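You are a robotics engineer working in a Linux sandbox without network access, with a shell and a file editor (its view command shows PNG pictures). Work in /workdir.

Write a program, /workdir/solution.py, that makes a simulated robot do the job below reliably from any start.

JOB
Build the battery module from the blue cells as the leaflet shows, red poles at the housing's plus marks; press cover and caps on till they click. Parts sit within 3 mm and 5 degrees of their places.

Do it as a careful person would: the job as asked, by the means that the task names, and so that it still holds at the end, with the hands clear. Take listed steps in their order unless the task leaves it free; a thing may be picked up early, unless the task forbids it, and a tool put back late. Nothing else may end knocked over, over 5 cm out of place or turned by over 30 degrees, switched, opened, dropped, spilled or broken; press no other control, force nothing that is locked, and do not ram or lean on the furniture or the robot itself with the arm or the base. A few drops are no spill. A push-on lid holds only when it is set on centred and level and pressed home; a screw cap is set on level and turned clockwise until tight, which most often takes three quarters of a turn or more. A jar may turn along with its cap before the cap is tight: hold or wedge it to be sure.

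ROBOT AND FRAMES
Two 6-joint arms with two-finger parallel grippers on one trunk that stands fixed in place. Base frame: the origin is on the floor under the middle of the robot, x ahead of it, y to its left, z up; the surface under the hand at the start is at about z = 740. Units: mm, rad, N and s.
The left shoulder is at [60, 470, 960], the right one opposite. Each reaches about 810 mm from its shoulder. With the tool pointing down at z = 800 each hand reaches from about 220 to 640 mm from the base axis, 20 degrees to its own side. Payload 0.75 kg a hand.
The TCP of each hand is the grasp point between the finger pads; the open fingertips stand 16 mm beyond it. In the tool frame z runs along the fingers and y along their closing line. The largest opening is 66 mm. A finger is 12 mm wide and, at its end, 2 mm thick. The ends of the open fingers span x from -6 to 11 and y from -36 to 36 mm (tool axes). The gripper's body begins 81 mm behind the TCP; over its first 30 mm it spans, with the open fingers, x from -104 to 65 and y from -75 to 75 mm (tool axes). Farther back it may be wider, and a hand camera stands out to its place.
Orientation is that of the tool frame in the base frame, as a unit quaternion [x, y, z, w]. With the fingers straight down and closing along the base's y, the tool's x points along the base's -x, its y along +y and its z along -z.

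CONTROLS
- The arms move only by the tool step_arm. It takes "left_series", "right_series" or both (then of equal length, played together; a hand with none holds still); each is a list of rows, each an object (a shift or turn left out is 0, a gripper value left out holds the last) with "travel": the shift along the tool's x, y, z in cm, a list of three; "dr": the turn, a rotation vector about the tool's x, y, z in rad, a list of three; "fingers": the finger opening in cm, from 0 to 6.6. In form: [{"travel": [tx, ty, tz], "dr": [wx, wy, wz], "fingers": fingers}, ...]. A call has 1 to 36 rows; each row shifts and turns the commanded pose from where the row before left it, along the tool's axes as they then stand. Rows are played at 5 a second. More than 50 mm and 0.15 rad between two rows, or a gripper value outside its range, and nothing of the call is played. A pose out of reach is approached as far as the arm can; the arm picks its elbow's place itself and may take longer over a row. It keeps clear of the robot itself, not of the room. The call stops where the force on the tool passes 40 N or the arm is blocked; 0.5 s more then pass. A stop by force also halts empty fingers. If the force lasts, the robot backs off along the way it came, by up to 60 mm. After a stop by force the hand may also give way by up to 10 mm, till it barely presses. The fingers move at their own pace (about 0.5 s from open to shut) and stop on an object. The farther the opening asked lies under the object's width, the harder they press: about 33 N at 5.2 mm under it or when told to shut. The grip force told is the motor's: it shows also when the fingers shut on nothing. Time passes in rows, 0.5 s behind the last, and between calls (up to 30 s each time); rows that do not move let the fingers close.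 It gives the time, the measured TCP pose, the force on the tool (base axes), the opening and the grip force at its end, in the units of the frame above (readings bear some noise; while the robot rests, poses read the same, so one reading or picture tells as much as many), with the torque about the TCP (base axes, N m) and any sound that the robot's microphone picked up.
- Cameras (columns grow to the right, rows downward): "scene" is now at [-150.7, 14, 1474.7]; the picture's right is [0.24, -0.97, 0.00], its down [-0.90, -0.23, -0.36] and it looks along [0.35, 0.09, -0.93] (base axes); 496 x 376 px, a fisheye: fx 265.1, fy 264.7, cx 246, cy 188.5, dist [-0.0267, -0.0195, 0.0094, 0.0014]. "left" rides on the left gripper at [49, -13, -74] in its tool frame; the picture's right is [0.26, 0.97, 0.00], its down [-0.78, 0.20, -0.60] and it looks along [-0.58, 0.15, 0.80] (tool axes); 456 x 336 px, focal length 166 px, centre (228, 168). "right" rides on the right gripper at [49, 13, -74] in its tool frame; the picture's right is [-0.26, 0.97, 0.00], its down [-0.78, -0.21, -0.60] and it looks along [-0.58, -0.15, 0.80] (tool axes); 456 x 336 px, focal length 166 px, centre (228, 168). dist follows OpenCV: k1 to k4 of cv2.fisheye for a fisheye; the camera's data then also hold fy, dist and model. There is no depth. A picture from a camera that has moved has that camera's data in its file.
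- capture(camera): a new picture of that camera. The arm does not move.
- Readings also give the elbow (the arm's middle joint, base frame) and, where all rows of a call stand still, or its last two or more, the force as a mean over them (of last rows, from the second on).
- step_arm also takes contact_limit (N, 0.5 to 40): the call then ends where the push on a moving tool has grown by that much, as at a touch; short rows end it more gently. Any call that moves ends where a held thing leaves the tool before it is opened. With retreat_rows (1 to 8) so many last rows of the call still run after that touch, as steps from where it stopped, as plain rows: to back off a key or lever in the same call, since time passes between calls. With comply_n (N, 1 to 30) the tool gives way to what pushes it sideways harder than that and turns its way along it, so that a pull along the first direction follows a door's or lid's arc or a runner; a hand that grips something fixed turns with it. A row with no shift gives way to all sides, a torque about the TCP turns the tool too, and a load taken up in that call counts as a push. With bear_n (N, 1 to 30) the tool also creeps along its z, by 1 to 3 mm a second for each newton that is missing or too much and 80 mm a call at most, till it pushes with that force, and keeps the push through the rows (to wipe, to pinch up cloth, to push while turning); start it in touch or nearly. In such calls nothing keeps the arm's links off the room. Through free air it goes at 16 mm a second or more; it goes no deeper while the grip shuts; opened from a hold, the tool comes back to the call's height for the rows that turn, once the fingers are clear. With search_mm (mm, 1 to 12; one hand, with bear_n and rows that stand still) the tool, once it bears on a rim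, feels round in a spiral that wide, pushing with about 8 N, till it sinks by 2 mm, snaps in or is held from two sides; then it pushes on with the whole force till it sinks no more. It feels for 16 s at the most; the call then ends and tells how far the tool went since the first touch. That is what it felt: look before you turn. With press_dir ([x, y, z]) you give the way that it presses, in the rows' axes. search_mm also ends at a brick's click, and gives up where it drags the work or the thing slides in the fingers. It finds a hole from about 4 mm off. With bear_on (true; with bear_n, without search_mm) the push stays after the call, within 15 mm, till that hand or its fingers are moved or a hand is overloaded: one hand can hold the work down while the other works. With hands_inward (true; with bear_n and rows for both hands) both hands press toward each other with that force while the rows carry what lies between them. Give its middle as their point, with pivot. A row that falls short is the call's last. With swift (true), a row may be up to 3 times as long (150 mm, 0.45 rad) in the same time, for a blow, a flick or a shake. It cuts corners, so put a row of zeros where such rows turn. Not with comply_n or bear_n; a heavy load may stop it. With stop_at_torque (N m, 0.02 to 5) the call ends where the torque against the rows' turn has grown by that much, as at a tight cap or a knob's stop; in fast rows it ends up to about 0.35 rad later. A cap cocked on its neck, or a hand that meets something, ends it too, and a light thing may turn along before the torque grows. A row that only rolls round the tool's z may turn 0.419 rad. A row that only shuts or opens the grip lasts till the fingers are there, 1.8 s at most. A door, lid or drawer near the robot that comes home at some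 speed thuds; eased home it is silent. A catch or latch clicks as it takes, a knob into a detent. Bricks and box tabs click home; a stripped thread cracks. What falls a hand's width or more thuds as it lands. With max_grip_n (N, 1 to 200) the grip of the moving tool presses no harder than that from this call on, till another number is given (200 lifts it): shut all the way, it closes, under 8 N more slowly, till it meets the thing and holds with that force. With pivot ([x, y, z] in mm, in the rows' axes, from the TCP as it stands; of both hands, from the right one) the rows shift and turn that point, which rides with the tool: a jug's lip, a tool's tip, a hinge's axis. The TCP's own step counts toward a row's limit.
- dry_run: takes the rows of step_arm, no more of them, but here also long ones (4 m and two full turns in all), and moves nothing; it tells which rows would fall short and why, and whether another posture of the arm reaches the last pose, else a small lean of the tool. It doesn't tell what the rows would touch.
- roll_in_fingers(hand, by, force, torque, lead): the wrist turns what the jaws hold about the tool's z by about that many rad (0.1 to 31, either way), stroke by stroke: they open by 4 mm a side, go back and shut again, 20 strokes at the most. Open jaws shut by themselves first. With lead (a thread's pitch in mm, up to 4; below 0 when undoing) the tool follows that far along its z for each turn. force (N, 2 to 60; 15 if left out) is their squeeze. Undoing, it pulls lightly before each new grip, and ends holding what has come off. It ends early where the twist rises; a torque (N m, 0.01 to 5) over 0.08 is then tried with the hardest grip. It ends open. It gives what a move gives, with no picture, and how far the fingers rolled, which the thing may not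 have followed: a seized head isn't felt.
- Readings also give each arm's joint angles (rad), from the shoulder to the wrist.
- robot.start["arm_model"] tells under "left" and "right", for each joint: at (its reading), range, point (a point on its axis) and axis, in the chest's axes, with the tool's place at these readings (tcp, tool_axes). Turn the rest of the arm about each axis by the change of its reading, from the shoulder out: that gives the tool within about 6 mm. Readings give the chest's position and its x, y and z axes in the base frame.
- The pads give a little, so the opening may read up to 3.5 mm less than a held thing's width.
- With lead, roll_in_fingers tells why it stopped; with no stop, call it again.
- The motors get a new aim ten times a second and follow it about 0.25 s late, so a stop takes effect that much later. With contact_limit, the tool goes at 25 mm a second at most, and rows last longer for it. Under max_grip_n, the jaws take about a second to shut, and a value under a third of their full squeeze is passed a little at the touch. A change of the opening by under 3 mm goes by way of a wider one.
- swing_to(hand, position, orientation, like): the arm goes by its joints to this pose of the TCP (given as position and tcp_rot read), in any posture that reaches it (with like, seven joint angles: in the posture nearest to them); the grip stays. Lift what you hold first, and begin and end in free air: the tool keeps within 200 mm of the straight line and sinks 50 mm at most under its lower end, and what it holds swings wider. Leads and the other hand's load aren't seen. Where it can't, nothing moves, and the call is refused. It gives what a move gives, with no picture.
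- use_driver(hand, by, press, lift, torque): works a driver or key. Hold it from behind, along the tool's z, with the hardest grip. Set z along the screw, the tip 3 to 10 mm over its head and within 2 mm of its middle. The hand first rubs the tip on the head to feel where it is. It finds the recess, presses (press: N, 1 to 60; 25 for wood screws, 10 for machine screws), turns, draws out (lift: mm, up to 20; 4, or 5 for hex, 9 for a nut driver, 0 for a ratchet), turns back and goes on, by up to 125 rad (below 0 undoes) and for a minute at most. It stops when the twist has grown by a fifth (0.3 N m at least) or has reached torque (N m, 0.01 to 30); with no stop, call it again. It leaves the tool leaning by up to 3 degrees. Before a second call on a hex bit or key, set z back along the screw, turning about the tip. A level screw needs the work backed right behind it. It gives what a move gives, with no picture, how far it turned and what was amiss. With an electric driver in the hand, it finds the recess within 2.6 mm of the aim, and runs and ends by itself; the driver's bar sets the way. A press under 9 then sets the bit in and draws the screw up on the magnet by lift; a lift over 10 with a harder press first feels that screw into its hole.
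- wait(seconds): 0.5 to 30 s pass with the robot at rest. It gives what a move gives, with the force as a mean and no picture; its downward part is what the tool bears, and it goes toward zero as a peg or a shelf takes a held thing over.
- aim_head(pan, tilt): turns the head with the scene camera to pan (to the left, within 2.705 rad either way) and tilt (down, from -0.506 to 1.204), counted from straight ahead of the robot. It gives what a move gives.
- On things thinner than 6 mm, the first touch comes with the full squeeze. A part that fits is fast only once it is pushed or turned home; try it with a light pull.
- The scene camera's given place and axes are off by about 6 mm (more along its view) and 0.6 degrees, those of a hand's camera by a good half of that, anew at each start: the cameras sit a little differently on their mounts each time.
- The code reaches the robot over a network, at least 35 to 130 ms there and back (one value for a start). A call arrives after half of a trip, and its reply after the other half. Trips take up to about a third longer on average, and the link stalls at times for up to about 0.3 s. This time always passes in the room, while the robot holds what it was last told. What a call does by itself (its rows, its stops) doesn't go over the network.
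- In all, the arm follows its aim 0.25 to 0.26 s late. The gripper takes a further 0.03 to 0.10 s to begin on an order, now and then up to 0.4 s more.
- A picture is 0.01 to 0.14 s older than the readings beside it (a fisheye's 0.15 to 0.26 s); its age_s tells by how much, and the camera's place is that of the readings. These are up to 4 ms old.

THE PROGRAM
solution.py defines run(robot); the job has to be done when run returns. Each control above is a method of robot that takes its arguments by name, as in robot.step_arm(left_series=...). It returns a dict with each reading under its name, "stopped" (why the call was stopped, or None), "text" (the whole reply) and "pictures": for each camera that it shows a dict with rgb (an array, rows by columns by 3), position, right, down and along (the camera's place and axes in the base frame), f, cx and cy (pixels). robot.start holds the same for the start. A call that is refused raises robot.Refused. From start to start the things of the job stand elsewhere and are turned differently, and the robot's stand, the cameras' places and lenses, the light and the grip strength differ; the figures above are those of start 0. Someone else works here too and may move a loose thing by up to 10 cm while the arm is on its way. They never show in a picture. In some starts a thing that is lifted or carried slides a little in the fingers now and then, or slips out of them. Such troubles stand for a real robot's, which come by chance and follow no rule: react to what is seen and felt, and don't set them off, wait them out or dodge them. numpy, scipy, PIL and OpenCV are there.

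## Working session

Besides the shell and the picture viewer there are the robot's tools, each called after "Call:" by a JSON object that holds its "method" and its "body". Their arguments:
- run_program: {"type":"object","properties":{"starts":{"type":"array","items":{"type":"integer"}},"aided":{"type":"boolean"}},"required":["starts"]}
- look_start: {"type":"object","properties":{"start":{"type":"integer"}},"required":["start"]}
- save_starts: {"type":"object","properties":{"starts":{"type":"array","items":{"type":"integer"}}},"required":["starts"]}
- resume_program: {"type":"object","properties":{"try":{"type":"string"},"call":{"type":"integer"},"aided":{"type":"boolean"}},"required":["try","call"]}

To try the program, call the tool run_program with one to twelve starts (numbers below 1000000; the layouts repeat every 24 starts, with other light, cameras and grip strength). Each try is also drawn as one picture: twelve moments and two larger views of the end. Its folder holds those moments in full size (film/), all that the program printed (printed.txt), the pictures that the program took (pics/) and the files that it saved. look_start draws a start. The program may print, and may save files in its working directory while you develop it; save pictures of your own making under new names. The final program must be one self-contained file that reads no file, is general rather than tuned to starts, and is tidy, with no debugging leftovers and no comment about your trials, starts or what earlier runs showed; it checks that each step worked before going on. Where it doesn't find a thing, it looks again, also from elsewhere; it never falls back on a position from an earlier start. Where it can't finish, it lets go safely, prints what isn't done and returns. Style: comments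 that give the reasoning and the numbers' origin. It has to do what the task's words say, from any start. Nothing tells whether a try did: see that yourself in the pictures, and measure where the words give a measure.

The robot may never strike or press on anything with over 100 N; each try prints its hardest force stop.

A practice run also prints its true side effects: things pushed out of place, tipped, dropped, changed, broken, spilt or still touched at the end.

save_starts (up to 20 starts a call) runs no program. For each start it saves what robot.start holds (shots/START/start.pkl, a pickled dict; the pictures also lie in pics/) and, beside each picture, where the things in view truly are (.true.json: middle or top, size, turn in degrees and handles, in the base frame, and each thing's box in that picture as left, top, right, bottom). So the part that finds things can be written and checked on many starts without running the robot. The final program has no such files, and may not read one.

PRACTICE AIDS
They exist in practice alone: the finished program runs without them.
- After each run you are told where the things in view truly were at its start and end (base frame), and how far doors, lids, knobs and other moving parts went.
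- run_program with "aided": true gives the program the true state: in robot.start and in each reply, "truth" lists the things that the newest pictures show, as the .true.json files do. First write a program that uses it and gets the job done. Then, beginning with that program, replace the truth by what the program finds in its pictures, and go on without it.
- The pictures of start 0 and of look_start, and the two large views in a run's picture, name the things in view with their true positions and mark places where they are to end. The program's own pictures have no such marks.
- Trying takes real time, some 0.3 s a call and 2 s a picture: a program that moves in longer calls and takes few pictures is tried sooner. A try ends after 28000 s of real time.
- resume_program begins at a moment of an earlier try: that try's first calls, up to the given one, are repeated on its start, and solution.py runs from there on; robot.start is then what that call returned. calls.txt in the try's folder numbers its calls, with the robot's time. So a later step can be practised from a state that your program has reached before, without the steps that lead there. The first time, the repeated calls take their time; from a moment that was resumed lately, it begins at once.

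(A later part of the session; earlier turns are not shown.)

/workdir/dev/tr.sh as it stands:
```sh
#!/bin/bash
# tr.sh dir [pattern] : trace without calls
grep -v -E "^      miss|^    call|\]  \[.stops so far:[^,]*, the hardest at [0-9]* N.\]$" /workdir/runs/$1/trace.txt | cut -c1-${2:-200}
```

Call:
{"method": "run_program", "body": {"starts": [161,162,163,164,166,173,178,191,168,169,170,171], "aided": true}}

```text
start 161: the program ran to its end; ended at 849 s after 365 calls; force stops 0; side effects: none; picture: runs/020_start161/film.png
truly, at the start (base frame, mm): blue cell middle [305.0, 122.0, 791.0], turned 131.0 degrees; blue cell middle [320.0, 228.0, 791.0], turned -43.0 degrees; blue cell middle [365.0, 430.0, 753.0], turned -106.0 degrees; blue cell middle [535.0, 170.0, 797.0], turned -90.0 degrees; blue cell middle [535.0, 255.0, 797.0], turned 90.0 degrees; blue cell middle [646.0, 349.0, 753.0], turned -145.0 degrees; busbar carrier middle [577.0, -350.0, 761.0], turned -90.0 degrees; copper strap middle [371.0, 21.0, 745.0], turned 88.0 degrees; copper strap middle [301.0, -390.0, 745.0], turned 157.0 degrees; copper strap middle [375.0, -277.0, 745.0], turned 151.0 degrees; copper strap middle [358.0, -170.0, 745.0], turned -134.0 degrees; copper strap middle [405.0, -402.0, 745.0], turned -54.0 degrees; silver strap middle [602.0, -41.0, 745.0], turned -68.0 degrees; silver strap middle [372.0, -345.0, 745.0], turned -147.0 degrees; busbar cover middle [483.0, -347.0, 748.0], turned -86.0 degrees; red pole cap middle [311.0, -213.0, 750.0], turned 108.0 degrees
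truly, at the end (base frame, mm): blue cell middle [485.0, -65.0, 801.0], turned 90.0 degrees; blue cell middle [486.0, -95.0, 801.0], turned -90.0 degrees; blue cell middle [486.0, -35.0, 801.0], turned -90.0 degrees; blue cell middle [486.0, 26.0, 801.0], turned -90.0 degrees; blue cell middle [485.0, -5.0, 801.0], turned 90.0 degrees; blue cell middle [486.0, -125.0, 801.0], turned 90.0 degrees; busbar carrier middle [486.0, -50.0, 849.0], turned -90.0 degrees; copper strap middle [501.0, 10.0, 850.0], turned 90.0 degrees; copper strap middle [469.0, -19.0, 850.0], turned 90.0 degrees; copper strap middle [502.0, -50.0, 850.0], turned -89.0 degrees; silver strap middle [470.0, 41.0, 850.0], turned 89.0 degrees; busbar cover middle [486.0, -50.0, 852.0], turned -90.0 degrees; black pole cap middle [469.0, -155.0, 857.0], turned 132.0 degrees; mica strip middle [340.0, 665.0, 751.0], turned -89.0 degrees; mica strip middle [425.0, 665.0, 751.0], turned -90.0 degrees; end block middle [340.0, 840.0, 756.0], turned -90.0 degrees
The module is built.

start 162: the program ran to its end; ended at 951 s after 392 calls; force stops 0; side effects: none; picture: runs/020_start162/film.png
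truly, at the start (base frame, mm): blue cell middle [475.0, 212.0, 797.0], turned -142.0 degrees; blue cell middle [395.0, 255.0, 797.0], turned -90.0 degrees; blue cell middle [298.0, 270.0, 753.0], turned 126.0 degrees; blue cell middle [577.0, 206.0, 797.0], turned 60.0 degrees; blue cell middle [479.0, 297.0, 797.0], turned -71.0 degrees; blue cell middle [659.0, 300.0, 791.0], turned -166.0 degrees; busbar carrier middle [607.0, -336.0, 761.0], turned 86.0 degrees; copper strap middle [445.0, -220.0, 745.0], turned -177.0 degrees; copper strap middle [370.0, -14.0, 745.0], turned 41.0 degrees; copper strap middle [376.0, 86.0, 745.0], turned 82.0 degrees; copper strap middle [511.0, -222.0, 745.0], turned 23.0 degrees; silver strap middle [314.0, -25.0, 745.0], turned 89.0 degrees; silver strap middle [453.0, -498.0, 745.0], turned 116.0 degrees; busbar cover middle [466.0, -341.0, 748.0], turned -90.0 degrees; red pole cap middle [601.0, -130.0, 750.0], turned -30.0 degrees; black pole cap middle [315.0, 211.0, 750.0], turned 138.0 degrees
truly, at the end (base frame, mm): blue cell middle [485.0, 25.0, 801.0], turned -90.0 degrees; blue cell middle [485.0, -95.0, 801.0], turned -90.0 degrees; blue cell middle [485.0, -125.0, 801.0], turned 90.0 degrees; blue cell middle [485.0, -65.0, 801.0], turned 90.0 degrees; blue cell middle [485.0, -35.0, 801.0], turned -90.0 degrees; blue cell middle [486.0, -4.0, 801.0], turned 90.0 degrees; busbar carrier middle [485.0, -50.0, 849.0], turned -90.0 degrees; copper strap middle [502.0, 10.0, 850.0], turned 90.0 degrees; silver strap middle [470.0, 40.0, 850.0], turned 88.0 degrees; busbar cover middle [485.0, -50.0, 852.0], turned -90.0 degrees; red pole cap middle [469.0, 55.0, 857.0], turned 79.0 degrees; mica strip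 middle [340.0, 665.0, 751.0], turned -89.0 degrees; mica strip middle [425.0, 665.0, 751.0], turned -90.0 degrees; end block middle [340.0, 840.0, 756.0], turned -90.0 degrees
The module is built.

start 163: the program ran to its end; ended at 921 s after 363 calls; force stops 0; side effects: none; picture: runs/020_start163/film.png
truly, at the start (base frame, mm): blue cell middle [313.0, 264.0, 791.0], turned 8.0 degrees; blue cell middle [395.0, 255.0, 797.0], turned -90.0 degrees; blue cell middle [476.0, 490.0, 791.0], turned 12.0 degrees; blue cell middle [535.0, 170.0, 797.0], turned -90.0 degrees; blue cell middle [535.0, 255.0, 797.0], turned 90.0 degrees; blue cell middle [666.0, 439.0, 791.0], turned -1.0 degrees; busbar carrier middle [380.0, -494.0, 750.0], turned 1.0 degrees; copper strap middle [572.0, -76.0, 745.0], turned 74.0 degrees; copper strap middle [510.0, -205.0, 745.0], turned 20.0 degrees; copper strap middle [330.0, -457.0, 746.0], turned -130.0 degrees; copper strap middle [314.0, -361.0, 745.0], turned -120.0 degrees; copper strap middle [424.0, -311.0, 745.0], turned 134.0 degrees; silver strap middle [341.0, -264.0, 745.0], turned -103.0 degrees; silver strap middle [343.0, 0.0, 745.0], turned -143.0 degrees; busbar cover middle [507.0, -325.0, 748.0], turned -89.0 degrees; red pole cap middle [345.0, 84.0, 750.0], turned -25.0 degrees
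truly, at the end (base frame, mm): blue cell middle [486.0, -65.0, 801.0], turned 90.0 degrees; blue cell middle [486.0, -35.0, 801.0], turned -89.0 degrees; blue cell middle [486.0, -95.0, 801.0], turned -90.0 degrees; blue cell middle [486.0, 25.0, 801.0], turned -90.0 degrees; blue cell middle [485.0, -4.0, 801.0], turned 90.0 degrees; blue cell middle [486.0, -125.0, 801.0], turned 90.0 degrees; busbar carrier middle [486.0, -49.0, 849.0], turned -90.0 degrees; copper strap middle [502.0, 10.0, 850.0], turned 90.0 degrees; silver strap middle [470.0, 40.0, 850.0], turned 89.0 degrees; busbar cover middle [486.0, -49.0, 852.0], turned -90.0 degrees; red pole cap middle [470.0, 56.0, 857.0], turned -130.0 degrees; black pole cap middle [470.0, -154.0, 857.0], turned 158.0 degrees; mica strip middle [340.0, 665.0, 751.0], turned -89.0 degrees; mica strip middle [425.0, 665.0, 751.0], turned -90.0 degrees; end block middle [340.0, 840.0, 756.0], turned -90.0 degrees
The module is built.

start 164: the program ran to its end; ended at 877 s after 357 calls; force stops 0; side effects: none; picture: runs/020_start164/film.png
truly, at the start (base frame, mm): blue cell middle [345.0, 320.0, 797.0], turned -90.0 degrees; blue cell middle [268.0, 438.0, 791.0], turned -178.0 degrees; blue cell middle [341.0, 581.0, 791.0], turned -139.0 degrees; blue cell middle [587.0, 297.0, 753.0], turned 168.0 degrees; blue cell middle [594.0, 388.0, 791.0], turned 89.0 degrees; blue cell middle [522.0, 593.0, 791.0], turned -96.0 degrees; busbar carrier middle [361.0, -351.0, 749.0], turned -3.0 degrees; copper strap middle [482.0, -72.0, 745.0], turned 18.0 degrees; copper strap middle [261.0, -165.0, 745.0], turned 178.0 degrees; copper strap middle [507.0, -235.0, 745.0], turned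 135.0 degrees; copper strap middle [272.0, -17.0, 745.0], turned -142.0 degrees; copper strap middle [339.0, 185.0, 745.0], turned 121.0 degrees; silver strap middle [268.0, 201.0, 745.0], turned 161.0 degrees; busbar cover middle [372.0, -207.0, 748.0], turned -72.0 degrees; red pole cap middle [324.0, -76.0, 750.0], turned 123.0 degrees; black pole cap middle [553.0, 114.0, 750.0], turned -23.0 degrees
truly, at the end (base frame, mm): blue cell middle [435.0, 145.0, 801.0], turned 90.0 degrees; blue cell middle [435.0, 85.0, 801.0], turned 90.0 degrees; blue cell middle [436.0, 55.0, 801.0], turned -90.0 degrees; blue cell middle [435.0, 25.0, 801.0], turned 89.0 degrees; blue cell middle [436.0, 175.0, 801.0], turned -90.0 degrees; blue cell middle [436.0, 115.0, 801.0], turned -90.0 degrees; busbar carrier middle [436.0, 100.0, 849.0], turned -90.0 degrees; silver strap middle [420.0, 190.0, 850.0], turned 90.0 degrees; silver strap middle [419.0, 10.0, 850.0], turned -88.0 degrees; busbar cover middle [436.0, 100.0, 852.0], turned -90.0 degrees; red pole cap middle [420.0, 205.0, 857.0], turned 59.0 degrees; black pole cap middle [420.0, -5.0, 857.0], turned -22.0 degrees; mica strip middle [290.0, 815.0, 751.0], turned -89.0 degrees; mica strip middle [375.0, 815.0, 751.0], turned -89.0 degrees
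The module is built.

start 166: the program ran to its end; ended at 894 s after 387 calls; force stops 0; side effects: none; picture: runs/020_start166/film.png
truly, at the start (base frame, mm): blue cell middle [468.0, 111.0, 793.0], turned 130.0 degrees; blue cell middle [301.0, 187.0, 791.0], turned -88.0 degrees; blue cell middle [274.0, 293.0, 753.0], turned 7.0 degrees; blue cell middle [569.0, 112.0, 794.0], turned -10.0 degrees; blue cell middle [566.0, 201.0, 797.0], turned -90.0 degrees; blue cell middle [535.0, 340.0, 797.0], turned -90.0 degrees; busbar carrier middle [312.0, -345.0, 749.0], turned -82.0 degrees; copper strap middle [403.0, -501.0, 745.0], turned -69.0 degrees; copper strap middle [544.0, -310.0, 745.0], turned -59.0 degrees; copper strap middle [363.0, -79.0, 745.0], turned -83.0 degrees; copper strap middle [347.0, -5.0, 745.0], turned 29.0 degrees; silver strap middle [331.0, -152.0, 745.0], turned -33.0 degrees; silver strap middle [384.0, -350.0, 745.0], turned -81.0 degrees; busbar cover middle [468.0, -300.0, 748.0], turned -82.0 degrees; red pole cap middle [412.0, -8.0, 750.0], turned 28.0 degrees; black pole cap middle [299.0, -56.0, 750.0], turned 56.0 degrees
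truly, at the end (base frame, mm): blue cell middle [485.0, -5.0, 801.0], turned 90.0 degrees; blue cell middle [486.0, 24.0, 801.0], turned -90.0 degrees; blue cell middle [485.0, -126.0, 801.0], turned 90.0 degrees; blue cell middle [485.0, -65.0, 801.0], turned 90.0 degrees; blue cell middle [485.0, -96.0, 801.0], turned -90.0 degrees; blue cell middle [485.0, -35.0, 801.0], turned -90.0 degrees; busbar carrier middle [484.0, -51.0, 849.0], turned -90.0 degrees; copper strap middle [501.0, 9.0, 850.0], turned -91.0 degrees; silver strap middle [469.0, 39.0, 850.0], turned -91.0 degrees; busbar cover middle [484.0, -51.0, 852.0], turned -90.0 degrees; red pole cap middle [469.0, 54.0, 857.0], turned -65.0 degrees; black pole cap middle [468.0, -156.0, 857.0], turned -153.0 degrees; mica strip middle [340.0, 665.0, 751.0], turned -89.0 degrees; mica strip middle [425.0, 665.0, 751.0], turned -89.0 degrees; end block middle [340.0, 840.0, 756.0], turned -90.0 degrees
The module is built.

start 173: the program ran to its end; ended at 1828 s after 700 calls; force stops 0; side effects: md cover on the floor; picture: runs/020_start173/film.png
truly, at the start (base frame, mm): blue cell middle [341.0, 2.0, 791.0], turned 98.0 degrees; blue cell middle [395.0, 255.0, 797.0], turned -90.0 degrees; blue cell middle [483.0, 214.0, 797.0], turned -59.0 degrees; blue cell middle [648.0, 164.0, 791.0], turned 112.0 degrees; blue cell middle [573.0, 292.0, 797.0], turned -153.0 degrees; blue cell middle [555.0, 426.0, 753.0], turned -136.0 degrees; busbar carrier middle [577.0, -350.0, 761.0], turned -90.0 degrees; copper strap middle [499.0, -506.0, 745.0], turned 156.0 degrees; copper strap middle [457.0, -285.0, 745.0], turned -97.0 degrees; copper strap middle [379.0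, -208.0, 745.0], turned 70.0 degrees; copper strap middle [311.0, -75.0, 745.0], turned 119.0 degrees; copper strap middle [368.0, -462.0, 745.0], turned 52.0 degrees; silver strap middle [397.0, -34.0, 745.0], turned 82.0 degrees; silver strap middle [381.0, -119.0, 745.0], turned 64.0 degrees; busbar cover middle [313.0, -286.0, 748.0], turned -91.0 degrees; black pole cap middle [293.0, 182.0, 750.0], turned 128.0 degrees
truly, at the end (base frame, mm): blue cell middle [485.0, -96.0, 801.0], turned -90.0 degrees; blue cell middle [486.0, -36.0, 801.0], turned -90.0 degrees; blue cell middle [486.0, 24.0, 801.0], turned -90.0 degrees; blue cell middle [486.0, -65.0, 801.0], turned 90.0 degrees; blue cell middle [485.0, -5.0, 801.0], turned 90.0 degrees; blue cell middle [486.0, -125.0, 801.0], turned 89.0 degrees; busbar carrier middle [486.0, -50.0, 849.0], turned -90.0 degrees; black pole cap middle [293.0, 182.0, 750.0], turned 128.0 degrees; mica strip middle [340.0, 665.0, 751.0], turned -89.0 degrees; mica strip middle [425.0, 665.0, 751.0], turned -90.0 degrees; end block middle [340.0, 840.0, 756.0], turned -90.0 degrees
Not done: cover, red cap, black cap

start 178: the program ran to its end; ended at 1031 s after 432 calls; force stops 0; side effects: none; picture: runs/020_start178/film.png
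truly, at the start (base frame, mm): blue cell middle [428.0, 253.0, 797.0], turned -84.0 degrees; blue cell middle [515.0, 298.0, 797.0], turned 110.0 degrees; blue cell middle [453.0, 501.0, 791.0], turned 156.0 degrees; blue cell middle [687.0, 192.0, 753.0], turned -171.0 degrees; blue cell middle [684.0, 297.0, 791.0], turned 176.0 degrees; blue cell middle [598.0, 479.0, 753.0], turned -79.0 degrees; busbar carrier middle [398.0, -275.0, 749.0], turned -162.0 degrees; copper strap middle [434.0, -450.0, 745.0], turned -41.0 degrees; copper strap middle [403.0, -74.0, 745.0], turned -88.0 degrees; copper strap middle [451.0, -96.0, 745.0], turned -73.0 degrees; copper strap middle [588.0, -248.0, 745.0], turned 22.0 degrees; copper strap middle [373.0, -408.0, 745.0], turned 88.0 degrees; silver strap middle [551.0, -187.0, 745.0], turned 85.0 degrees; silver strap middle [444.0, -325.0, 745.0], turned 95.0 degrees; busbar cover middle [663.0, -98.0, 748.0], turned 85.0 degrees; red pole cap middle [411.0, 24.0, 750.0], turned -144.0 degrees
truly, at the end (base frame, mm): blue cell middle [536.0, -44.0, 801.0], turned -90.0 degrees; blue cell middle [536.0, 45.0, 801.0], turned 90.0 degrees; blue cell middle [536.0, 75.0, 801.0], turned -90.0 degrees; blue cell middle [536.0, -74.0, 801.0], turned 90.0 degrees; blue cell middle [535.0, -15.0, 801.0], turned 90.0 degrees; blue cell middle [536.0, 15.0, 801.0], turned -90.0 degrees; busbar carrier middle [536.0, 0.0, 849.0], turned -91.0 degrees; busbar cover middle [536.0, 0.0, 852.0], turned -91.0 degrees; black pole cap middle [518.0, -104.0, 857.0], turned 15.0 degrees; mica strip middle [390.0, 715.0, 751.0], turned -89.0 degrees; mica strip middle [475.0, 715.0, 751.0], turned -90.0 degrees
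The module is built.

start 191: the program ran to its end; ended at 1211 s after 508 calls; force stops 0; side effects: none; picture: runs/020_start191/film.png
truly, at the start (base frame, mm): blue cell middle [449.0, 298.0, 797.0], turned 40.0 degrees; blue cell middle [454.0, 382.0, 797.0], turned 154.0 degrees; blue cell middle [420.0, 500.0, 791.0], turned -82.0 degrees; blue cell middle [593.0, 179.0, 791.0], turned -21.0 degrees; blue cell middle [635.0, 299.0, 791.0], turned 88.0 degrees; blue cell middle [755.0, 308.0, 791.0], turned 109.0 degrees; busbar carrier middle [335.0, -109.0, 756.0], turned -90.0 degrees; copper strap middle [317.0, -332.0, 745.0], turned -31.0 degrees; copper strap middle [374.0, -264.0, 745.0], turned -22.0 degrees; copper strap middle [357.0, -408.0, 745.0], turned 52.0 degrees; copper strap middle [359.0, -111.0, 745.0], turned 92.0 degrees; silver strap middle [589.0, -108.0, 745.0], turned 177.0 degrees; silver strap middle [361.0, 97.0, 745.0], turned -38.0 degrees; busbar cover middle [475.0, -192.0, 748.0], turned -87.0 degrees; red pole cap middle [406.0, -184.0, 750.0], turned 109.0 degrees; black pole cap middle [277.0, -121.0, 750.0], turned 81.0 degrees
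truly, at the end (base frame, mm): blue cell middle [486.0, 124.0, 801.0], turned -90.0 degrees; blue cell middle [485.0, 64.0, 801.0], turned -90.0 degrees; blue cell middle [485.0, 4.0, 801.0], turned -90.0 degrees; blue cell middle [485.0, 34.0, 801.0], turned 90.0 degrees; blue cell middle [485.0, 94.0, 801.0], turned 90.0 degrees; blue cell middle [484.0, -25.0, 801.0], turned 90.0 degrees; busbar carrier middle [484.0, 48.0, 849.0], turned -90.0 degrees; silver strap middle [469.0, 139.0, 850.0], turned -91.0 degrees; busbar cover middle [484.0, 48.0, 852.0], turned -90.0 degrees; red pole cap middle [469.0, 153.0, 857.0], turned -124.0 degrees; mica strip middle [340.0, 765.0, 751.0], turned -89.0 degrees; mica strip middle [425.0, 765.0, 751.0], turned -90.0 degrees
The module is built.

start 168: the program ran to its end; ended at 770 s after 333 calls; force stops 0; side effects: none; picture: runs/020_start168/film.png
truly, at the start (base frame, mm): blue cell middle [395.0, 269.0, 794.0], turned -140.0 degrees; blue cell middle [400.0, 365.0, 797.0], turned 28.0 degrees; blue cell middle [345.0, 490.0, 797.0], turned 90.0 degrees; blue cell middle [529.0, 227.0, 791.0], turned -114.0 degrees; blue cell middle [485.0, 405.0, 797.0], turned 90.0 degrees; blue cell middle [637.0, 462.0, 791.0], turned -175.0 degrees; busbar carrier middle [474.0, -289.0, 760.0], turned -9.0 degrees; copper strap middle [419.0, -342.0, 745.0], turned -74.0 degrees; copper strap middle [450.0, -103.0, 745.0], turned -71.0 degrees; copper strap middle [295.0, 60.0, 745.0], turned 172.0 degrees; copper strap middle [291.0, 20.0, 745.0], turned 158.0 degrees; copper strap middle [320.0, 233.0, 745.0], turned -69.0 degrees; silver strap middle [347.0, -30.0, 745.0], turned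 -95.0 degrees; silver strap middle [580.0, 55.0, 745.0], turned 95.0 degrees; busbar cover middle [274.0, -326.0, 748.0], turned 98.0 degrees; red pole cap middle [524.0, 114.0, 750.0], turned 73.0 degrees
truly, at the end (base frame, mm): blue cell middle [436.0, 25.0, 801.0], turned 90.0 degrees; blue cell middle [435.0, 55.0, 801.0], turned -90.0 degrees; blue cell middle [435.0, 175.0, 801.0], turned -89.0 degrees; blue cell middle [435.0, 115.0, 801.0], turned -90.0 degrees; blue cell middle [435.0, 145.0, 801.0], turned 90.0 degrees; blue cell middle [435.0, 85.0, 801.0], turned 90.0 degrees; busbar carrier middle [435.0, 99.0, 849.0], turned -89.0 degrees; copper strap middle [452.0, 160.0, 850.0], turned -89.0 degrees; silver strap middle [419.0, 190.0, 850.0], turned 93.0 degrees; busbar cover middle [435.0, 99.0, 852.0], turned 91.0 degrees; red pole cap middle [417.0, 204.0, 857.0], turned 115.0 degrees; mica strip middle [290.0, 815.0, 751.0], turned -89.0 degrees; mica strip middle [375.0, 815.0, 751.0], turned -90.0 degrees
The module is built.

start 169: the program ran to its end; ended at 827 s after 359 calls; force stops 0; side effects: none; picture: runs/020_start169/film.png
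truly, at the start (base frame, mm): blue cell middle [454.0, 276.0, 797.0], turned -160.0 degrees; blue cell middle [397.0, 396.0, 797.0], turned -86.0 degrees; blue cell middle [432.0, 531.0, 753.0], turned -78.0 degrees; blue cell middle [648.0, 301.0, 791.0], turned -141.0 degrees; blue cell middle [535.0, 355.0, 797.0], turned 90.0 degrees; blue cell middle [653.0, 405.0, 791.0], turned -125.0 degrees; busbar carrier middle [577.0, -250.0, 761.0], turned -90.0 degrees; copper strap middle [318.0, -85.0, 745.0], turned 5.0 degrees; copper strap middle [598.0, -68.0, 745.0], turned -116.0 degrees; copper strap middle [397.0, -357.0, 745.0], turned -14.0 degrees; copper strap middle [360.0, -120.0, 745.0], turned -5.0 degrees; silver strap middle [337.0, 156.0, 745.0], turned 91.0 degrees; silver strap middle [607.0, 203.0, 745.0], turned 67.0 degrees; busbar cover middle [438.0, -245.0, 748.0], turned -170.0 degrees; black pole cap middle [331.0, -13.0, 750.0], turned 115.0 degrees; module housing middle [485.0, 50.0, 793.0], turned -90.0 degrees
truly, at the end (base frame, mm): blue cell middle [486.0, 65.0, 801.0], turned -90.0 degrees; blue cell middle [486.0, 5.0, 801.0], turned -90.0 degrees; blue cell middle [485.0, -25.0, 801.0], turned 90.0 degrees; blue cell middle [485.0, 35.0, 801.0], turned 90.0 degrees; blue cell middle [486.0, 124.0, 801.0], turned -90.0 degrees; blue cell middle [486.0, 95.0, 801.0], turned 90.0 degrees; busbar carrier middle [486.0, 49.0, 849.0], turned -90.0 degrees; copper strap middle [502.0, 110.0, 850.0], turned -89.0 degrees; silver strap middle [470.0, 140.0, 850.0], turned 89.0 degrees; busbar cover middle [486.0, 49.0, 852.0], turned 90.0 degrees; red pole cap middle [470.0, 154.0, 857.0], turned 11.0 degrees; mica strip middle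 [340.0, 765.0, 751.0], turned -89.0 degrees; mica strip middle [425.0, 765.0, 751.0], turned -90.0 degrees
The module is built.

start 170: the program ran to its end; ended at 1156 s after 474 calls; force stops 0; side effects: none; picture: runs/020_start170/film.png
truly, at the start (base frame, mm): blue cell middle [395.0, 170.0, 797.0], turned -90.0 degrees; blue cell middle [395.0, 255.0, 797.0], turned -90.0 degrees; blue cell middle [409.0, 434.0, 753.0], turned 72.0 degrees; blue cell middle [637.0, 221.0, 791.0], turned 44.0 degrees; blue cell middle [535.0, 255.0, 797.0], turned 90.0 degrees; blue cell middle [642.0, 327.0, 753.0], turned 16.0 degrees; busbar carrier middle [346.0, -142.0, 751.0], turned -92.0 degrees; copper strap middle [345.0, -441.0, 745.0], turned 105.0 degrees; copper strap middle [555.0, -190.0, 745.0], turned 67.0 degrees; copper strap middle [634.0, -376.0, 745.0], turned 76.0 degrees; copper strap middle [387.0, -165.0, 745.0], turned -170.0 degrees; copper strap middle [339.0, -12.0, 745.0], turned 49.0 degrees; silver strap middle [480.0, -206.0, 745.0], turned -159.0 degrees; silver strap middle [391.0, -103.0, 745.0], turned -67.0 degrees; busbar cover middle [490.0, -377.0, 748.0], turned -79.0 degrees; red pole cap middle [276.0, -231.0, 750.0], turned -84.0 degrees
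truly, at the end (base frame, mm): blue cell middle [486.0, 26.0, 801.0], turned -90.0 degrees; blue cell middle [485.0, -34.0, 801.0], turned -90.0 degrees; blue cell middle [485.0, -4.0, 801.0], turned 90.0 degrees; blue cell middle [485.0, -64.0, 801.0], turned 90.0 degrees; blue cell middle [485.0, -95.0, 801.0], turned -90.0 degrees; blue cell middle [486.0, -124.0, 801.0], turned 90.0 degrees; busbar carrier middle [485.0, -49.0, 849.0], turned -91.0 degrees; copper strap middle [469.0, -20.0, 850.0], turned 90.0 degrees; copper strap middle [502.0, -49.0, 850.0], turned -90.0 degrees; copper strap middle [501.0, -109.0, 850.0], turned 91.0 degrees; silver strap middle [469.0, 41.0, 850.0], turned 88.0 degrees; busbar cover middle [485.0, -49.0, 852.0], turned -90.0 degrees; red pole cap middle [470.0, 56.0, 857.0], turned -138.0 degrees; mica strip middle [340.0, 665.0, 751.0], turned -89.0 degrees; mica strip middle [425.0, 665.0, 751.0], turned -89.0 degrees; end block middle [340.0, 840.0, 756.0], turned -90.0 degrees
The module is built.

start 171: the program ran to its end; ended at 958 s after 414 calls; force stops 0; side effects: none; picture: runs/020_start171/film.png
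truly, at the start (base frame, mm): blue cell middle [352.0, 292.0, 791.0], turned 132.0 degrees; blue cell middle [395.0, 455.0, 797.0], turned -90.0 degrees; blue cell middle [322.0, 602.0, 791.0], turned -141.0 degrees; blue cell middle [602.0, 336.0, 791.0], turned -34.0 degrees; blue cell middle [477.0, 423.0, 797.0], turned -63.0 degrees; blue cell middle [653.0, 535.0, 791.0], turned 112.0 degrees; busbar carrier middle [581.0, -122.0, 761.0], turned 83.0 degrees; copper strap middle [616.0, 152.0, 745.0], turned 92.0 degrees; copper strap middle [328.0, 35.0, 745.0], turned 33.0 degrees; copper strap middle [465.0, -300.0, 745.0], turned 136.0 degrees; copper strap middle [339.0, -144.0, 745.0], turned -62.0 degrees; copper strap middle [544.0, -116.0, 745.0], turned -81.0 degrees; silver strap middle [358.0, -79.0, 745.0], turned -50.0 degrees; silver strap middle [583.0, 78.0, 745.0], turned -112.0 degrees; busbar cover middle [464.0, -119.0, 748.0], turned -83.0 degrees; black pole cap middle [607.0, 250.0, 750.0], turned 33.0 degrees
truly, at the end (base frame, mm): blue cell middle [486.0, 165.0, 801.0], turned -90.0 degrees; blue cell middle [486.0, 194.0, 801.0], turned 90.0 degrees; blue cell middle [486.0, 104.0, 801.0], turned -91.0 degrees; blue cell middle [486.0, 135.0, 801.0], turned 90.0 degrees; blue cell middle [486.0, 224.0, 801.0], turned -90.0 degrees; blue cell middle [486.0, 75.0, 801.0], turned 90.0 degrees; busbar carrier middle [486.0, 150.0, 849.0], turned -89.0 degrees; silver strap middle [472.0, 59.0, 850.0], turned -88.0 degrees; silver strap middle [470.0, 239.0, 850.0], turned 93.0 degrees; busbar cover middle [486.0, 150.0, 852.0], turned -89.0 degrees; red pole cap middle [468.0, 254.0, 857.0], turned -71.0 degrees; black pole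 cap middle [472.0, 44.0, 857.0], turned 25.0 degrees
The module is built.
```

```bash
cd /workdir; dev/tr.sh 020_start173 200 | awk '/LEG cover/{f=1} f' | head -40; for r in 161 162 163 164 166 168 169 170 171 178 191 173; do echo "== $r"; dev/tr.sh 020_start$r 150 | grep -E "Setback|UNEXPL|SEARCHED|searched|ok=False|DOUBT|SURVEY" | uniq | head -14; done
```

```text
 LEG cover [ 323. -285.  748.] up1.00 right cost 0.4 home True stop None rough False w58.2 lean 22
    look#105 cover held=False ok=True pres 0.92 agree 0.75 d [-0.2  0.2 -0.1] [-0.3  0.  -0. ] true [ 236. -173.    2.] yaw -1 tilt 0 err [0.5 0.2 0.2]
    look#106 cover held=True ok=True pres 0.72 agree 0.72 d [-0.2  0.1  0.2] [-0.4 -0.  -0.1] true [ 236. -175.   47.] yaw 0 tilt 0 err [-0.1 -0.2  0.1]
    CALL#384 t902 r n24  gap0.0 F[ 7  5 -1] stopped in row 9 (right hand): the held thing left the tool; the commanded pose is now the measured one ['heard:thud', 'stopped in row 9 (right hand):the he
Setback: stopped in row 9 (right hand): the held thing left the tool; the commanded pose is now the measured one
 DOUBT cover [514.7 682.6 748.1] 0.23 0.11
 DOUBT cover [514.9 668.5 748.1] 0.18 0.14
 DOUBT cover [429.4 664.9 748.1] 0.21 0.14
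SEARCHED cover [ 331.7 -266.6    0. ] -> [] missing true [75.  0. 55.] yaw -1 tilt 0 err [-0.1 -0.1 -0.2]
 DOUBT cover [343.8 659.7 746.3] 0.37 0.13
 DOUBT cover [428.7 664.4 748.1] 0.15 0.13
 DOUBT cover [346.3 666.8 748.1] 0.13 0.10
SEARCHED cover None -> [] missing true [75.  0. 55.] yaw -1 tilt 0 err [-0.2 -0.1 -0.3]
Setback: no cover is to be seen
 DOUBT cover [515.3 678.5 748.1] 0.29 0.15
 DOUBT cover [517.8 665.7 748.1] 0.21 0.15
 DOUBT cover [431.3 666.6 748.1] 0.20 0.14
SEARCHED cover None -> [] missing true [75.  0. 55.] yaw -1 tilt 0 err [-0.2 -0.  -0.3]
Setback: no cover is to be seen
 DOUBT cover [512.7 675.2 749.2] 0.35 0.16
 DOUBT cover [518.7 674.3 748.1] 0.22 0.15
 DOUBT cover [429.3 665.1 748.1] 0.21 0.17
SEARCHED cover None -> [] missing true [75.  0. 55.] yaw -1 tilt 0 err [-0.2 -0.  -0.3]
Setback: no cover is to be seen
 DOUBT cover [515.  677.8 748.1] 0.26 0.15
 DOUBT cover [518.  668.4 748.1] 0.20 0.12
 DOUBT cover [425.3 658.2 748.1] 0.21 0.10
SEARCHED cover None -> [] missing true [75.  0. 55.] yaw -1 tilt 0 err [-0.1  0.  -0.3]
Setback: no cover is to be seen
Not done: cover, red cap, black cap
END cpu 207 calls 700
== 161
SURVEY [] [479. -48. 790.] cpu 48
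    look#39 cell held=False ok=False pres -1.91 agree 0.00/0.00/0.00/0.00 d [0. 0. 0.] [0. 0. 0.] true [-486.  177.    7.] yaw -43 tilt 90 err [ 86.7 
Setback: the cell is not where it was
SEARCHED cell [625.2 344.7 764.2] -> [([653.0, 440.0, 756.0], np.float64(-0.0))]  true [-486.  177.    7.] yaw -43 tilt 90 err [-1.2 -1.4  3.4]
   searched [1.2 1.7 1.3]
== 162
SURVEY [] [488. -44. 790.] cpu 46
Setback: the cell lies otherwise than was thought
   searched [ 2.  -3.8 -1.3]
Setback: the copper strap does not sit in its place
   searched [1.  1.1 1.1]
== 163
SURVEY [] [495. -55. 789.] cpu 38
== 164
SURVEY [] [438. 101. 789.] cpu 38
Setback: stopped in row 9 (left hand): the held thing left the tool; the commanded pose is now the measured one
SEARCHED cell [372.8 561.2   0. ] -> [([362.0, 535.0, 768.0], np.float64(0.27))]  true [-434.  -76.   24.] yaw -3 tilt 69 err [-0.  -0.6 -1.2]
    look#58 copper strap held=False ok=False pres -0.98 agree 0.00/0.00/-1.00/-1.00 d [0. 0. 0.] [0. 0. 0.] true [-140.  -86.   -1.] yaw 31 tilt 0 err
Setback: the copper strap is not where it was
SEARCHED copper strap [338.7 184.2 761.5] -> [([485.0, -70.0, 745.0], np.float64(1.0)), ([509.0, -234.0, 745.0], np.float64(1.0)), ([264.0, -163.0, 74
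== 166
SURVEY [] [494. -52. 790.] cpu 39
Setback: stopped in row 7 (right hand): the held thing left the tool; the commanded pose is now the measured one
SEARCHED cell [378.6  88.4   0. ] -> [([577.0, 111.0, 793.0], np.float64(0.99)), ([281.0, 291.0, 753.0], np.float64(0.02)), ([376.0, 91.0, 791.0], np.
   searched [ 1.3 -1.9 -0.5]
== 168
SURVEY [] [438. 106. 790.] cpu 38
Setback: stopped in row 7 (left hand): the held thing left the tool; the commanded pose is now the measured one
SEARCHED cell [581.7 530.2   0. ] -> [([578.0, 525.0, 793.0], np.float64(1.0))]  true [-418.  140.   45.] yaw -26 tilt 0 err [-0.9  0.3  1.8]
== 169
SURVEY [] [486.  52. 790.] cpu 41
    look#8 silver strap held=False ok=False pres -0.69 agree 0.00/0.00/-1.00/-1.00 d [0. 0. 0.] [0. 0. 0.] true [ -13. -171.   46.] yaw 30 tilt 0 err 
== 170
SURVEY [] [487. -47. 790.] cpu 41
   UNEXPLAINED miss [  0. -20.   3.   5. -10.  -4.]
Setback: something is in the way of the left hand
Setback: stopped in row 8 (left hand): the held thing left the tool; the commanded pose is now the measured one
SEARCHED cell [545.3 123.4   0. ] -> [([645.0, 329.0, 752.0], np.float64(0.01)), ([651.0, 252.0, 756.0], np.float64(0.07))]  true [-298.  160.   15.] 
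Setback: the cell does not go into its place
Setback: stopped in row 7 (right hand): the held thing left the tool; the commanded pose is now the measured one
SEARCHED cell [387.4  83.3   0. ] -> [([383.0, 87.0, 792.0], np.float64(1.0))]  true [-133. -105.   45.] yaw -46 tilt 0 err [-0.8  0.4  1.7]
Setback: stopped in row 9 (right hand): the held thing left the tool; the commanded pose is now the measured one
SEARCHED carrier [ 351.9 -139.6    0. ] -> [([345.0, -136.0, 751.0], np.float64(1.0))]  true [  90. -141.    5.] yaw -1 tilt 2 err [-1.  -1.  -0.5]
Setback: the copper strap does not sit in its place
== 171
SURVEY [] [483. 165. 789.] cpu 45
    look#50 carrier held=False ok=False pres 0.16 agree 0.11/0.10/0.07/0.13 d [0. 0. 0.] [0. 0. 0.] true [ 368. -112.    3.] yaw -15 tilt 0 err [ 9.5 
Setback: the carrier lies otherwise than was thought
Setback: the fingers shut to 0.0 mm, not on the copper strap
    look#82 copper strap held=False ok=False pres -0.98 agree 0.00/0.00/-1.00/-1.00 d [0. 0. 0.] [0. 0. 0.] true [483. -77.  -1.] yaw 48 tilt 0 err [-
Setback: the copper strap is not where it was
SEARCHED copper strap [ 469.  -282.8  759.9] -> [([544.0, -101.0, 745.0], np.float64(1.0)), ([409.0, -318.0, 745.0], np.float64(1.0))]  true [483. -77
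== 178
SURVEY [] [535.   7. 790.] cpu 40
Setback: the cell can't be built in as it is held
   searched [1.6 2.9 0.4]
== 191
 DOUBT black cap [ 275.6 -127.2  745.8] 0.32 0.34
 DOUBT black cap [ 277.1 -126.6  749.8] 0.44 0.56
SURVEY [('copper', 4)] [487.  41. 789.] cpu 51
Setback: the fingers shut to 63.9 mm, not on the cell
Setback: the fingers don't get down to the cell
Setback: the fingers shut to 64.4 mm, not on the cell
Setback: something is in the way of the left hand
Setback: the cell may not be there at all
SEARCHED cell None -> [([760.0, 316.0, 754.0], np.float64(-0.02))]  true [-279.  267.    7.] yaw -70 tilt 90 err [-0.3  1.4  1.1]
Setback: stopped in row 12 (left hand): the held thing left the tool; the commanded pose is now the measured one
SEARCHED cell [565.9  49.2   0. ] -> [([635.0, -47.0, 754.0], np.float64(-0.06))]  true [ 86. 149.   7.] yaw 79 tilt 90 err [-0.2 -0.9  1.4]
Setback: the fingers don't get down to the cell
   UNEXPLAINED miss [  4. -87.  72.   9. -33. -28.]
Setback: something is in the way of the right hand
== 173
SURVEY [] [494. -48. 790.] cpu 44
    look#5 red cap held=False ok=False pres -0.98 agree 0.00/0.00/-1.00/-1.00 d [0. 0. 0.] [0. 0. 0.] true [73. 82.  4.] yaw -2 tilt 0 err [-70.5  41.
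Setback: the red cap is not where it was
SEARCHED red cap [615.  -54.  763.9] -> [([574.0, -125.0, 750.0], np.float64(1.0))]  true [77. 79.  4.] yaw -2 tilt 0 err [0.1 1.2 0. ]
Setback: the cell does not sit in its place
Setback: stopped in row 7 (left hand): the held thing left the tool; the commanded pose is now the measured one
SEARCHED cell [592.7 455.7   0. ] -> [([556.0, 428.0, 760.0], np.float64(-0.17))]  true [-475.   65.    7.] yaw -50 tilt 90 err [-0.7 -0.4  7.5]
Setback: stopped in row 11 (left hand): the held thing left the tool; the commanded pose is now the measured one
SEARCHED cell [574.3 294.1   0. ] -> [([572.0, 397.0, 759.0], np.float64(0.0))]  true [-444.   81.   11.] yaw -19 tilt 90 err [-0.3 -0.7  1.7]
Setback: stopped in row 31 (left hand): the held thing left the tool; the commanded pose is now the measured one
SEARCHED cell [361.8  30.5   0. ] -> [([384.0, -51.0, 755.0], np.float64(-0.13))]  true [   3. -109.    7.] yaw -29 tilt 90 err [-0.1 -0.7  1.9]
Setback: stopped in row 9 (right hand): the held thing left the tool; the commanded pose is now the measured one
 DOUBT cover [514.7 682.6 748.1] 0.23 0.11
 DOUBT cover [514.9 668.5 748.1] 0.18 0.14
```

```bash
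cd /workdir && grep -n -B8 -A4 "CALL#384" runs/020_start173/trace.txt | cut -c1-260; grep -h -B3 "held thing left" runs/0{14,16,18,19,20}_*/trace.txt | grep -E "CALL|look#" | sed -e 's/pres.*d \[.*\] true/true/' -e 's/the held thing left the tool; the commanded pose is now the measured one//' | cut -c1-125
```

```text
622-      miss [-0.9 -0.5  1.4] q [-0.8 -5.5  2.5  3.8  3.3 -6.7] way [ 0.6  1.   1.  -1.  -1.   1. ] fr [1.00] at [0.803, 0.368, 2.046, -0.314, 1.03, 2.621] aim [0.8065, 0.3685, 2.0442, -0.3213, 1.0278, 2.6323]
623-    look#105 cover held=False ok=True pres 0.92 agree 0.75 d [-0.2  0.2 -0.1] [-0.3  0.  -0. ] true [ 236. -173.    2.] yaw -1 tilt 0 err [0.5 0.2 0.2]
624-    call#380 t896 r n7  gap66.0 F[-3 -3  3]  
625-      miss [-1.5 -0.7 -1.3] q [2.1 3.5 2.1 0.  0.2 1. ] way [ 0.9  1.   0.4 -1.  -1.   1. ] fr [1.00] at [0.808, 0.499, 2.056, -0.351, 0.901, 2.686] aim [0.8103, 0.4902, 2.0516, -0.3541, 0.9019, 2.6896]
626-    call#381 t898 r n2  gap57.1 F[-3 -4  3]  
627-    call#382 t900 r n7  gap57.1 F[-1  0 -7]  
628-      miss [-0.5  0.7 -0.2] q [ 1.7 -1.3  2.   1.2 -4.  -4.3] way [ 0.2 -1.  -1.   1.   1.  -1. ] fr [1.00] at [0.81, 0.375, 2.054, -0.321, 1.018, 2.634] aim [0.8092, 0.3506, 2.0402, -0.3229, 1.0258, 2.6337]
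629-    look#106 cover held=True ok=True pres 0.72 agree 0.72 d [-0.2  0.1  0.2] [-0.4 -0.  -0.1] true [ 236. -175.   47.] yaw 0 tilt 0 err [-0.1 -0.2  0.1]
630:    CALL#384 t902 r n24  gap0.0 F[ 7  5 -1] stopped in row 9 (right hand): the held thing left the tool; the commanded pose is now the measured one ['heard:thud', 'stopped in row 9 (right hand):the held thing left the tool; the commanded pose is now the me
631-      miss [-162.6 -218.2   43.2] q [ 116.4 -612.8  848.6 -556.7  265.2 3265. ] way [-1.  1. -1.  1. -1. -1.] fr [1.00] at [0.803, 0.159, 1.847, -0.244, 1.401, 2.318] aim [0.803, 0.1444, 1.839, -0.2467, 1.403, 2.318]
632-Setback: stopped in row 9 (right hand): the held thing left the tool; the commanded pose is now the measured one
633-    call#385 t907 r n18  gap66.0 F[5 7 1]  
634-      miss [-2.1 -3.   1.5] q [  1.  -16.9  13.   -6.1  -2.    5.3] way [-1. -1.  1.  1. -1. -1.] fr [1.00] at [0.738, -0.12, 2.091, -0.014, 1.169, 0.787] aim [0.7323, -0.1228, 2.076, -0.0074, 1.1695, 0.7771]
    look#52 carrier held=True ok=True true [278.  55.  60.] yaw 0 tilt 0 err [-1.3  0.7  0.6]
    CALL#195 t440 r n22  gap0.0 F[8 6 2] stopped in row 9 (right hand):  ['stopped in row 9 (right hand):the held thing left 
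    look#59 carrier held=True ok=True true [  92. -159.   47.] yaw 8 tilt 0 err [-0.4  0.5 -0.2]
    CALL#232 t543 r n17  gap0.0 F[10  8  3] stopped in row 12 (right hand):  ['heard:thud', 'stopped in row 12 (right hand):t
    CALL#107 t247 l n7  gap0.0 F[-2  0  0] stopped in row 7 (left hand):  ['stopped in row 7 (left hand):the held thing left 
    CALL#119 t278 l n7  gap0.0 F[-1  0  0] stopped in row 7 (left hand):  ['stopped in row 7 (left hand):the held thing left 
    CALL#144 t365 l n7  gap66.0 F[-1  0  3]  ['stops so far:1, the hardest at 40 N']
    CALL#145 t366 l n2  gap57.5 F[-2  0  4]  ['stops so far:1, the hardest at 40 N']
    CALL#146 t369 l n7  gap0.0 F[-4  2  0] stopped in row 7 (left hand):  ['stops so far:1, the hardest at 40 N', 'stopped in
    CALL#204 t493 r n7  gap57.0 F[ 1  0 -6]  ['stops so far:1, the hardest at 40 N']
    look#53 carrier held=True ok=True true [444. -11.  47.] yaw -85 tilt 0 err [ 1.3 -0.1  0.8]
    CALL#206 t500 r n27  gap0.0 F[-2 -3 -3] stopped in row 26 (right hand):  ['stops so far:1, the hardest at 40 N', 'stopped
    look#41 cell held=True ok=True true [-442.  170.   52.] yaw 81 tilt 90 err [-0.5  0.4  2.9]
    CALL#170 t404 l n21  gap0.0 F[-14  -6   2] stopped in row 8 (left hand):  ['stopped in row 8 (left hand):the held thing l
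    CALL#108 t284 r n7  gap0.0 F[0 2 0] stopped in row 7 (right hand):  ['stopped in row 7 (right hand):the held thing left t
    CALL#174 t459 r n7  gap0.0 F[-2 -4  0] stopped in row 7 (right hand):  ['stopped in row 7 (right hand):the held thing lef
    CALL#98 t260 r n3  gap0.0 F[0 0 0] stopped in row 1 (right hand):  ['stopped in row 1 (right hand):the held thing left th
    CALL#113 t308 l n7  gap0.0 F[ 3 -2  1] stopped in row 7 (left hand):  ['stopped in row 7 (left hand):the held thing left 
    look#41 cell held=True ok=True true [-447.  -70.   89.] yaw -17 tilt 6 err [ 0.2 -0.1  0.6]
    CALL#162 t401 l n9  gap0.0 F[ 5  3 -4] stopped in row 9 (left hand):  ['stopped in row 9 (left hand):the held thing left 
    CALL#126 t329 r n7  gap0.0 F[-1 -2  1] stopped in row 7 (right hand):  ['stopped in row 7 (right hand):the held thing lef
    CALL#146 t347 l n7  gap0.0 F[-4 -2  0] stopped in row 7 (left hand):  ['stopped in row 7 (left hand):the held thing left 
    look#36 cell held=True ok=True true [-270.  153.   91.] yaw -46 tilt 1 err [0.1 0.4 0.1]
    CALL#153 t397 l n24  gap0.0 F[0 0 3] stopped in row 8 (left hand):  ['stopped in row 8 (left hand):the held thing left th
    CALL#266 t668 r n7  gap0.0 F[3 5 0] stopped in row 7 (right hand):  ['stopped in row 7 (right hand):the held thing left t
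    look#78 carrier held=True ok=True true [  91. -141.   48.] yaw -1 tilt 2 err [-0.1 -0.3 -0.3]
    CALL#300 t759 r n17  gap0.0 F[7 8 0] stopped in row 9 (right hand):  ['stopped in row 9 (right hand):the held thing left 
    CALL#180 t443 l n7  gap0.0 F[-14  -1   0] stopped in row 7 (left hand):  ['stopped in row 7 (left hand):the held thing le
    look#48 cell held=True ok=True true [-476.   66.   54.] yaw 87 tilt 90 err [ 0.5 -0.3  2.9]
    CALL#195 t483 l n20  gap0.0 F[-14   2   1] stopped in row 11 (left hand):  ['stopped in row 11 (left hand):the held thing
    look#50 cell held=True ok=True true [-442.   84.   59.] yaw 34 tilt 82 err [-0.7 -1.6  2.4]
    CALL#212 t527 l n31  gap0.0 F[-1  2 -1] stopped in row 31 (left hand):  ['heard:thud', 'stopped in row 31 (left hand):the
    look#106 cover held=True ok=True true [ 236. -175.   47.] yaw 0 tilt 0 err [-0.1 -0.2  0.1]
    CALL#384 t902 r n24  gap0.0 F[ 7  5 -1] stopped in row 9 (right hand):  ['heard:thud', 'stopped in row 9 (right hand):the
    look#47 cell held=True ok=True true [-217.  156.   91.] yaw 35 tilt 0 err [-0.9 -0.3 -0.1]
    CALL#247 t616 l n18  gap0.0 F[13 -8  3] stopped in row 12 (left hand):  ['heard:thud', 'stopped in row 12 (left hand):the
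```

View /workdir/runs/020_start173/film.png

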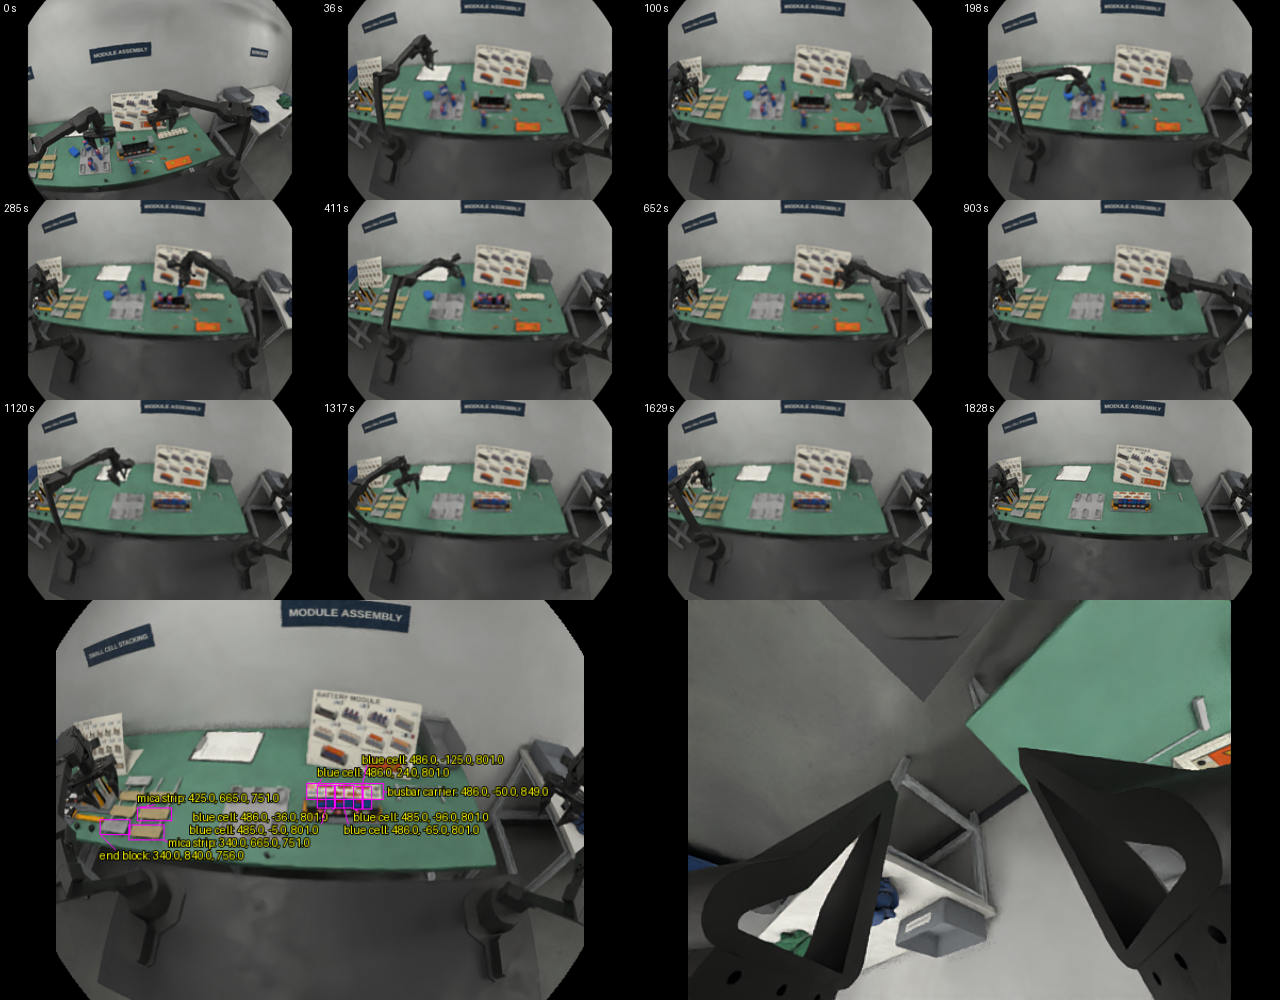

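```bash
cd /workdir && f() { dev/tr.sh $1 200 | grep -v CALL | sed -e 's/agree .* true/true/' | cut -c1-150; }; echo == 191; f 020_start191 | grep -n "" | sed -n '1,200p' | grep -B6 -A3 -E "Setback" | head -90
```

```text
== 191
65:    look#37 cell held=True ok=True pres 1.13 true [15.  0. 56.] yaw 1 tilt 1 err [-0.1  1.6 -0.6]
66:   held misfit 0.39
67:    look#38 cell held=False ok=True pres 0.93 true [15.  0. 55.] yaw 0 tilt 0 err [-0.3  1.8  1.4]
68:   misfit 0.84 [ 1.  -4.   1.9]
69: LEG cell [763. 295. 789.] up1.00 left cost 14.6 home False stop [649. 340.] rough True w57 lean 52
70:    look#39 cell held=False ok=True pres 1.49 true [-259.  270.   45.] yaw 19 tilt 0 err [-1.2  0.9  0.3]
71:Setback: the fingers shut to 63.9 mm, not on the cell
72: LEG cell [762. 297. 791.] up1.00 left cost 14.7 home False stop [317. 259.] rough True w57 lean 51
73:    look#40 cell held=False ok=True pres 1.56 true [-259.  268.   45.] yaw 22 tilt 0 err [-0.9  1.1  0. ]
74:Setback: the fingers don't get down to the cell
75: LEG cell [761. 297. 791.] up1.00 left cost 14.5 home False stop [330. 161.] rough True w57 lean 51
76:    look#41 cell held=False ok=True pres 1.51 true [-263.  266.   45.] yaw 20 tilt 0 err [-0.7  1.   0.2]
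77:Setback: the fingers shut to 64.4 mm, not on the cell
78: LEG cell [759. 300. 791.] up1.00 left cost 13.3 home False stop [304.  56.] rough False w25 lean 45
79:Setback: something is in the way of the left hand
80: LEG cell [759. 300. 791.] up1.00 left cost 14.9 home False stop [373. 182.] rough True w57 lean 42
81:Setback: the cell may not be there at all
82:SEARCHED cell None -> [([760.0, 316.0, 754.0], np.float64(-0.02))]  true [-279.  267.    7.] yaw -70 tilt 90 err [-0.3  1.4  1.1]
83: LEG cell [760. 316. 754.] up-0.02 left cost 9.0 home False stop [647. 255.] rough False w56 lean 53
84:    look#42 cell held=False ok=True pres 1.67 true [-279.  267.    7.] yaw -70 tilt 90 err [ 0.  -0.5  1.4]
85:    look#43 cell held=True ok=True pres 0.29 true [-280.  269.   53.] yaw -87 tilt 90 err [1.2 0.6 0.6]
86:    look#44 cell held=True ok=True pres 1.59 true [-217.  155.   87.] yaw 34 tilt 1 err [0.2 0.9 0.3]
87:    look#45 cell held=False ok=True pres 1.50 true [-216.  156.   45.] yaw 35 tilt 0 err [ 0.   0.3 -0.6]
88: LEG cell [647. 254. 790.] up1.00 left cost 5.0 home True stop None rough False w56 lean 38
89:    look#46 cell held=False ok=True pres 1.71 true [-216.  156.   45.] yaw 35 tilt 0 err [-0.2 -0.6 -0.3]
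90:    look#47 cell held=True ok=True pres 1.08 true [-217.  156.   91.] yaw 35 tilt 0 err [-0.9 -0.3 -0.1]
91:Setback: stopped in row 12 (left hand): the held thing left the tool; the commanded pose is now the measured one
92:SEARCHED cell [565.9  49.2   0. ] -> [([635.0, -47.0, 754.0], np.float64(-0.06))]  true [ 86. 149.   7.] yaw 79 tilt 90 err [-0.2 -0.9  1.4]
93: LEG cell [635. -47. 754.] up-0.06 right cost 10.5 home False stop [ 468. -369.] rough False w56 lean 49
94:    look#48 cell held=False ok=True pres 1.54 true [ 86. 149.   7.] yaw 79 tilt 90 err [1.6 1.  1.5]
95:Setback: the fingers don't get down to the cell
96: LEG cell [637. -49. 754.] up0.01 right cost 11.6 home False stop [ 568. -226.] rough True w57 lean 51
97:   UNEXPLAINED miss [  4. -87.  72.   9. -33. -28.]
98:Setback: something is in the way of the right hand
99: LEG cell [637. -49. 754.] up0.01 right cost 11.6 home False stop [ 473. -341.] rough True w57 lean 51
100:    look#49 cell held=False ok=True pres 1.41 true [ 86. 149.   7.] yaw 79 tilt 90 err [1.3 0.3 2.1]
101:    look#50 cell held=True ok=True pres 0.16 true [ 86. 150.  52.] yaw 56 tilt 90 err [0.5 2.5 1.2]
```

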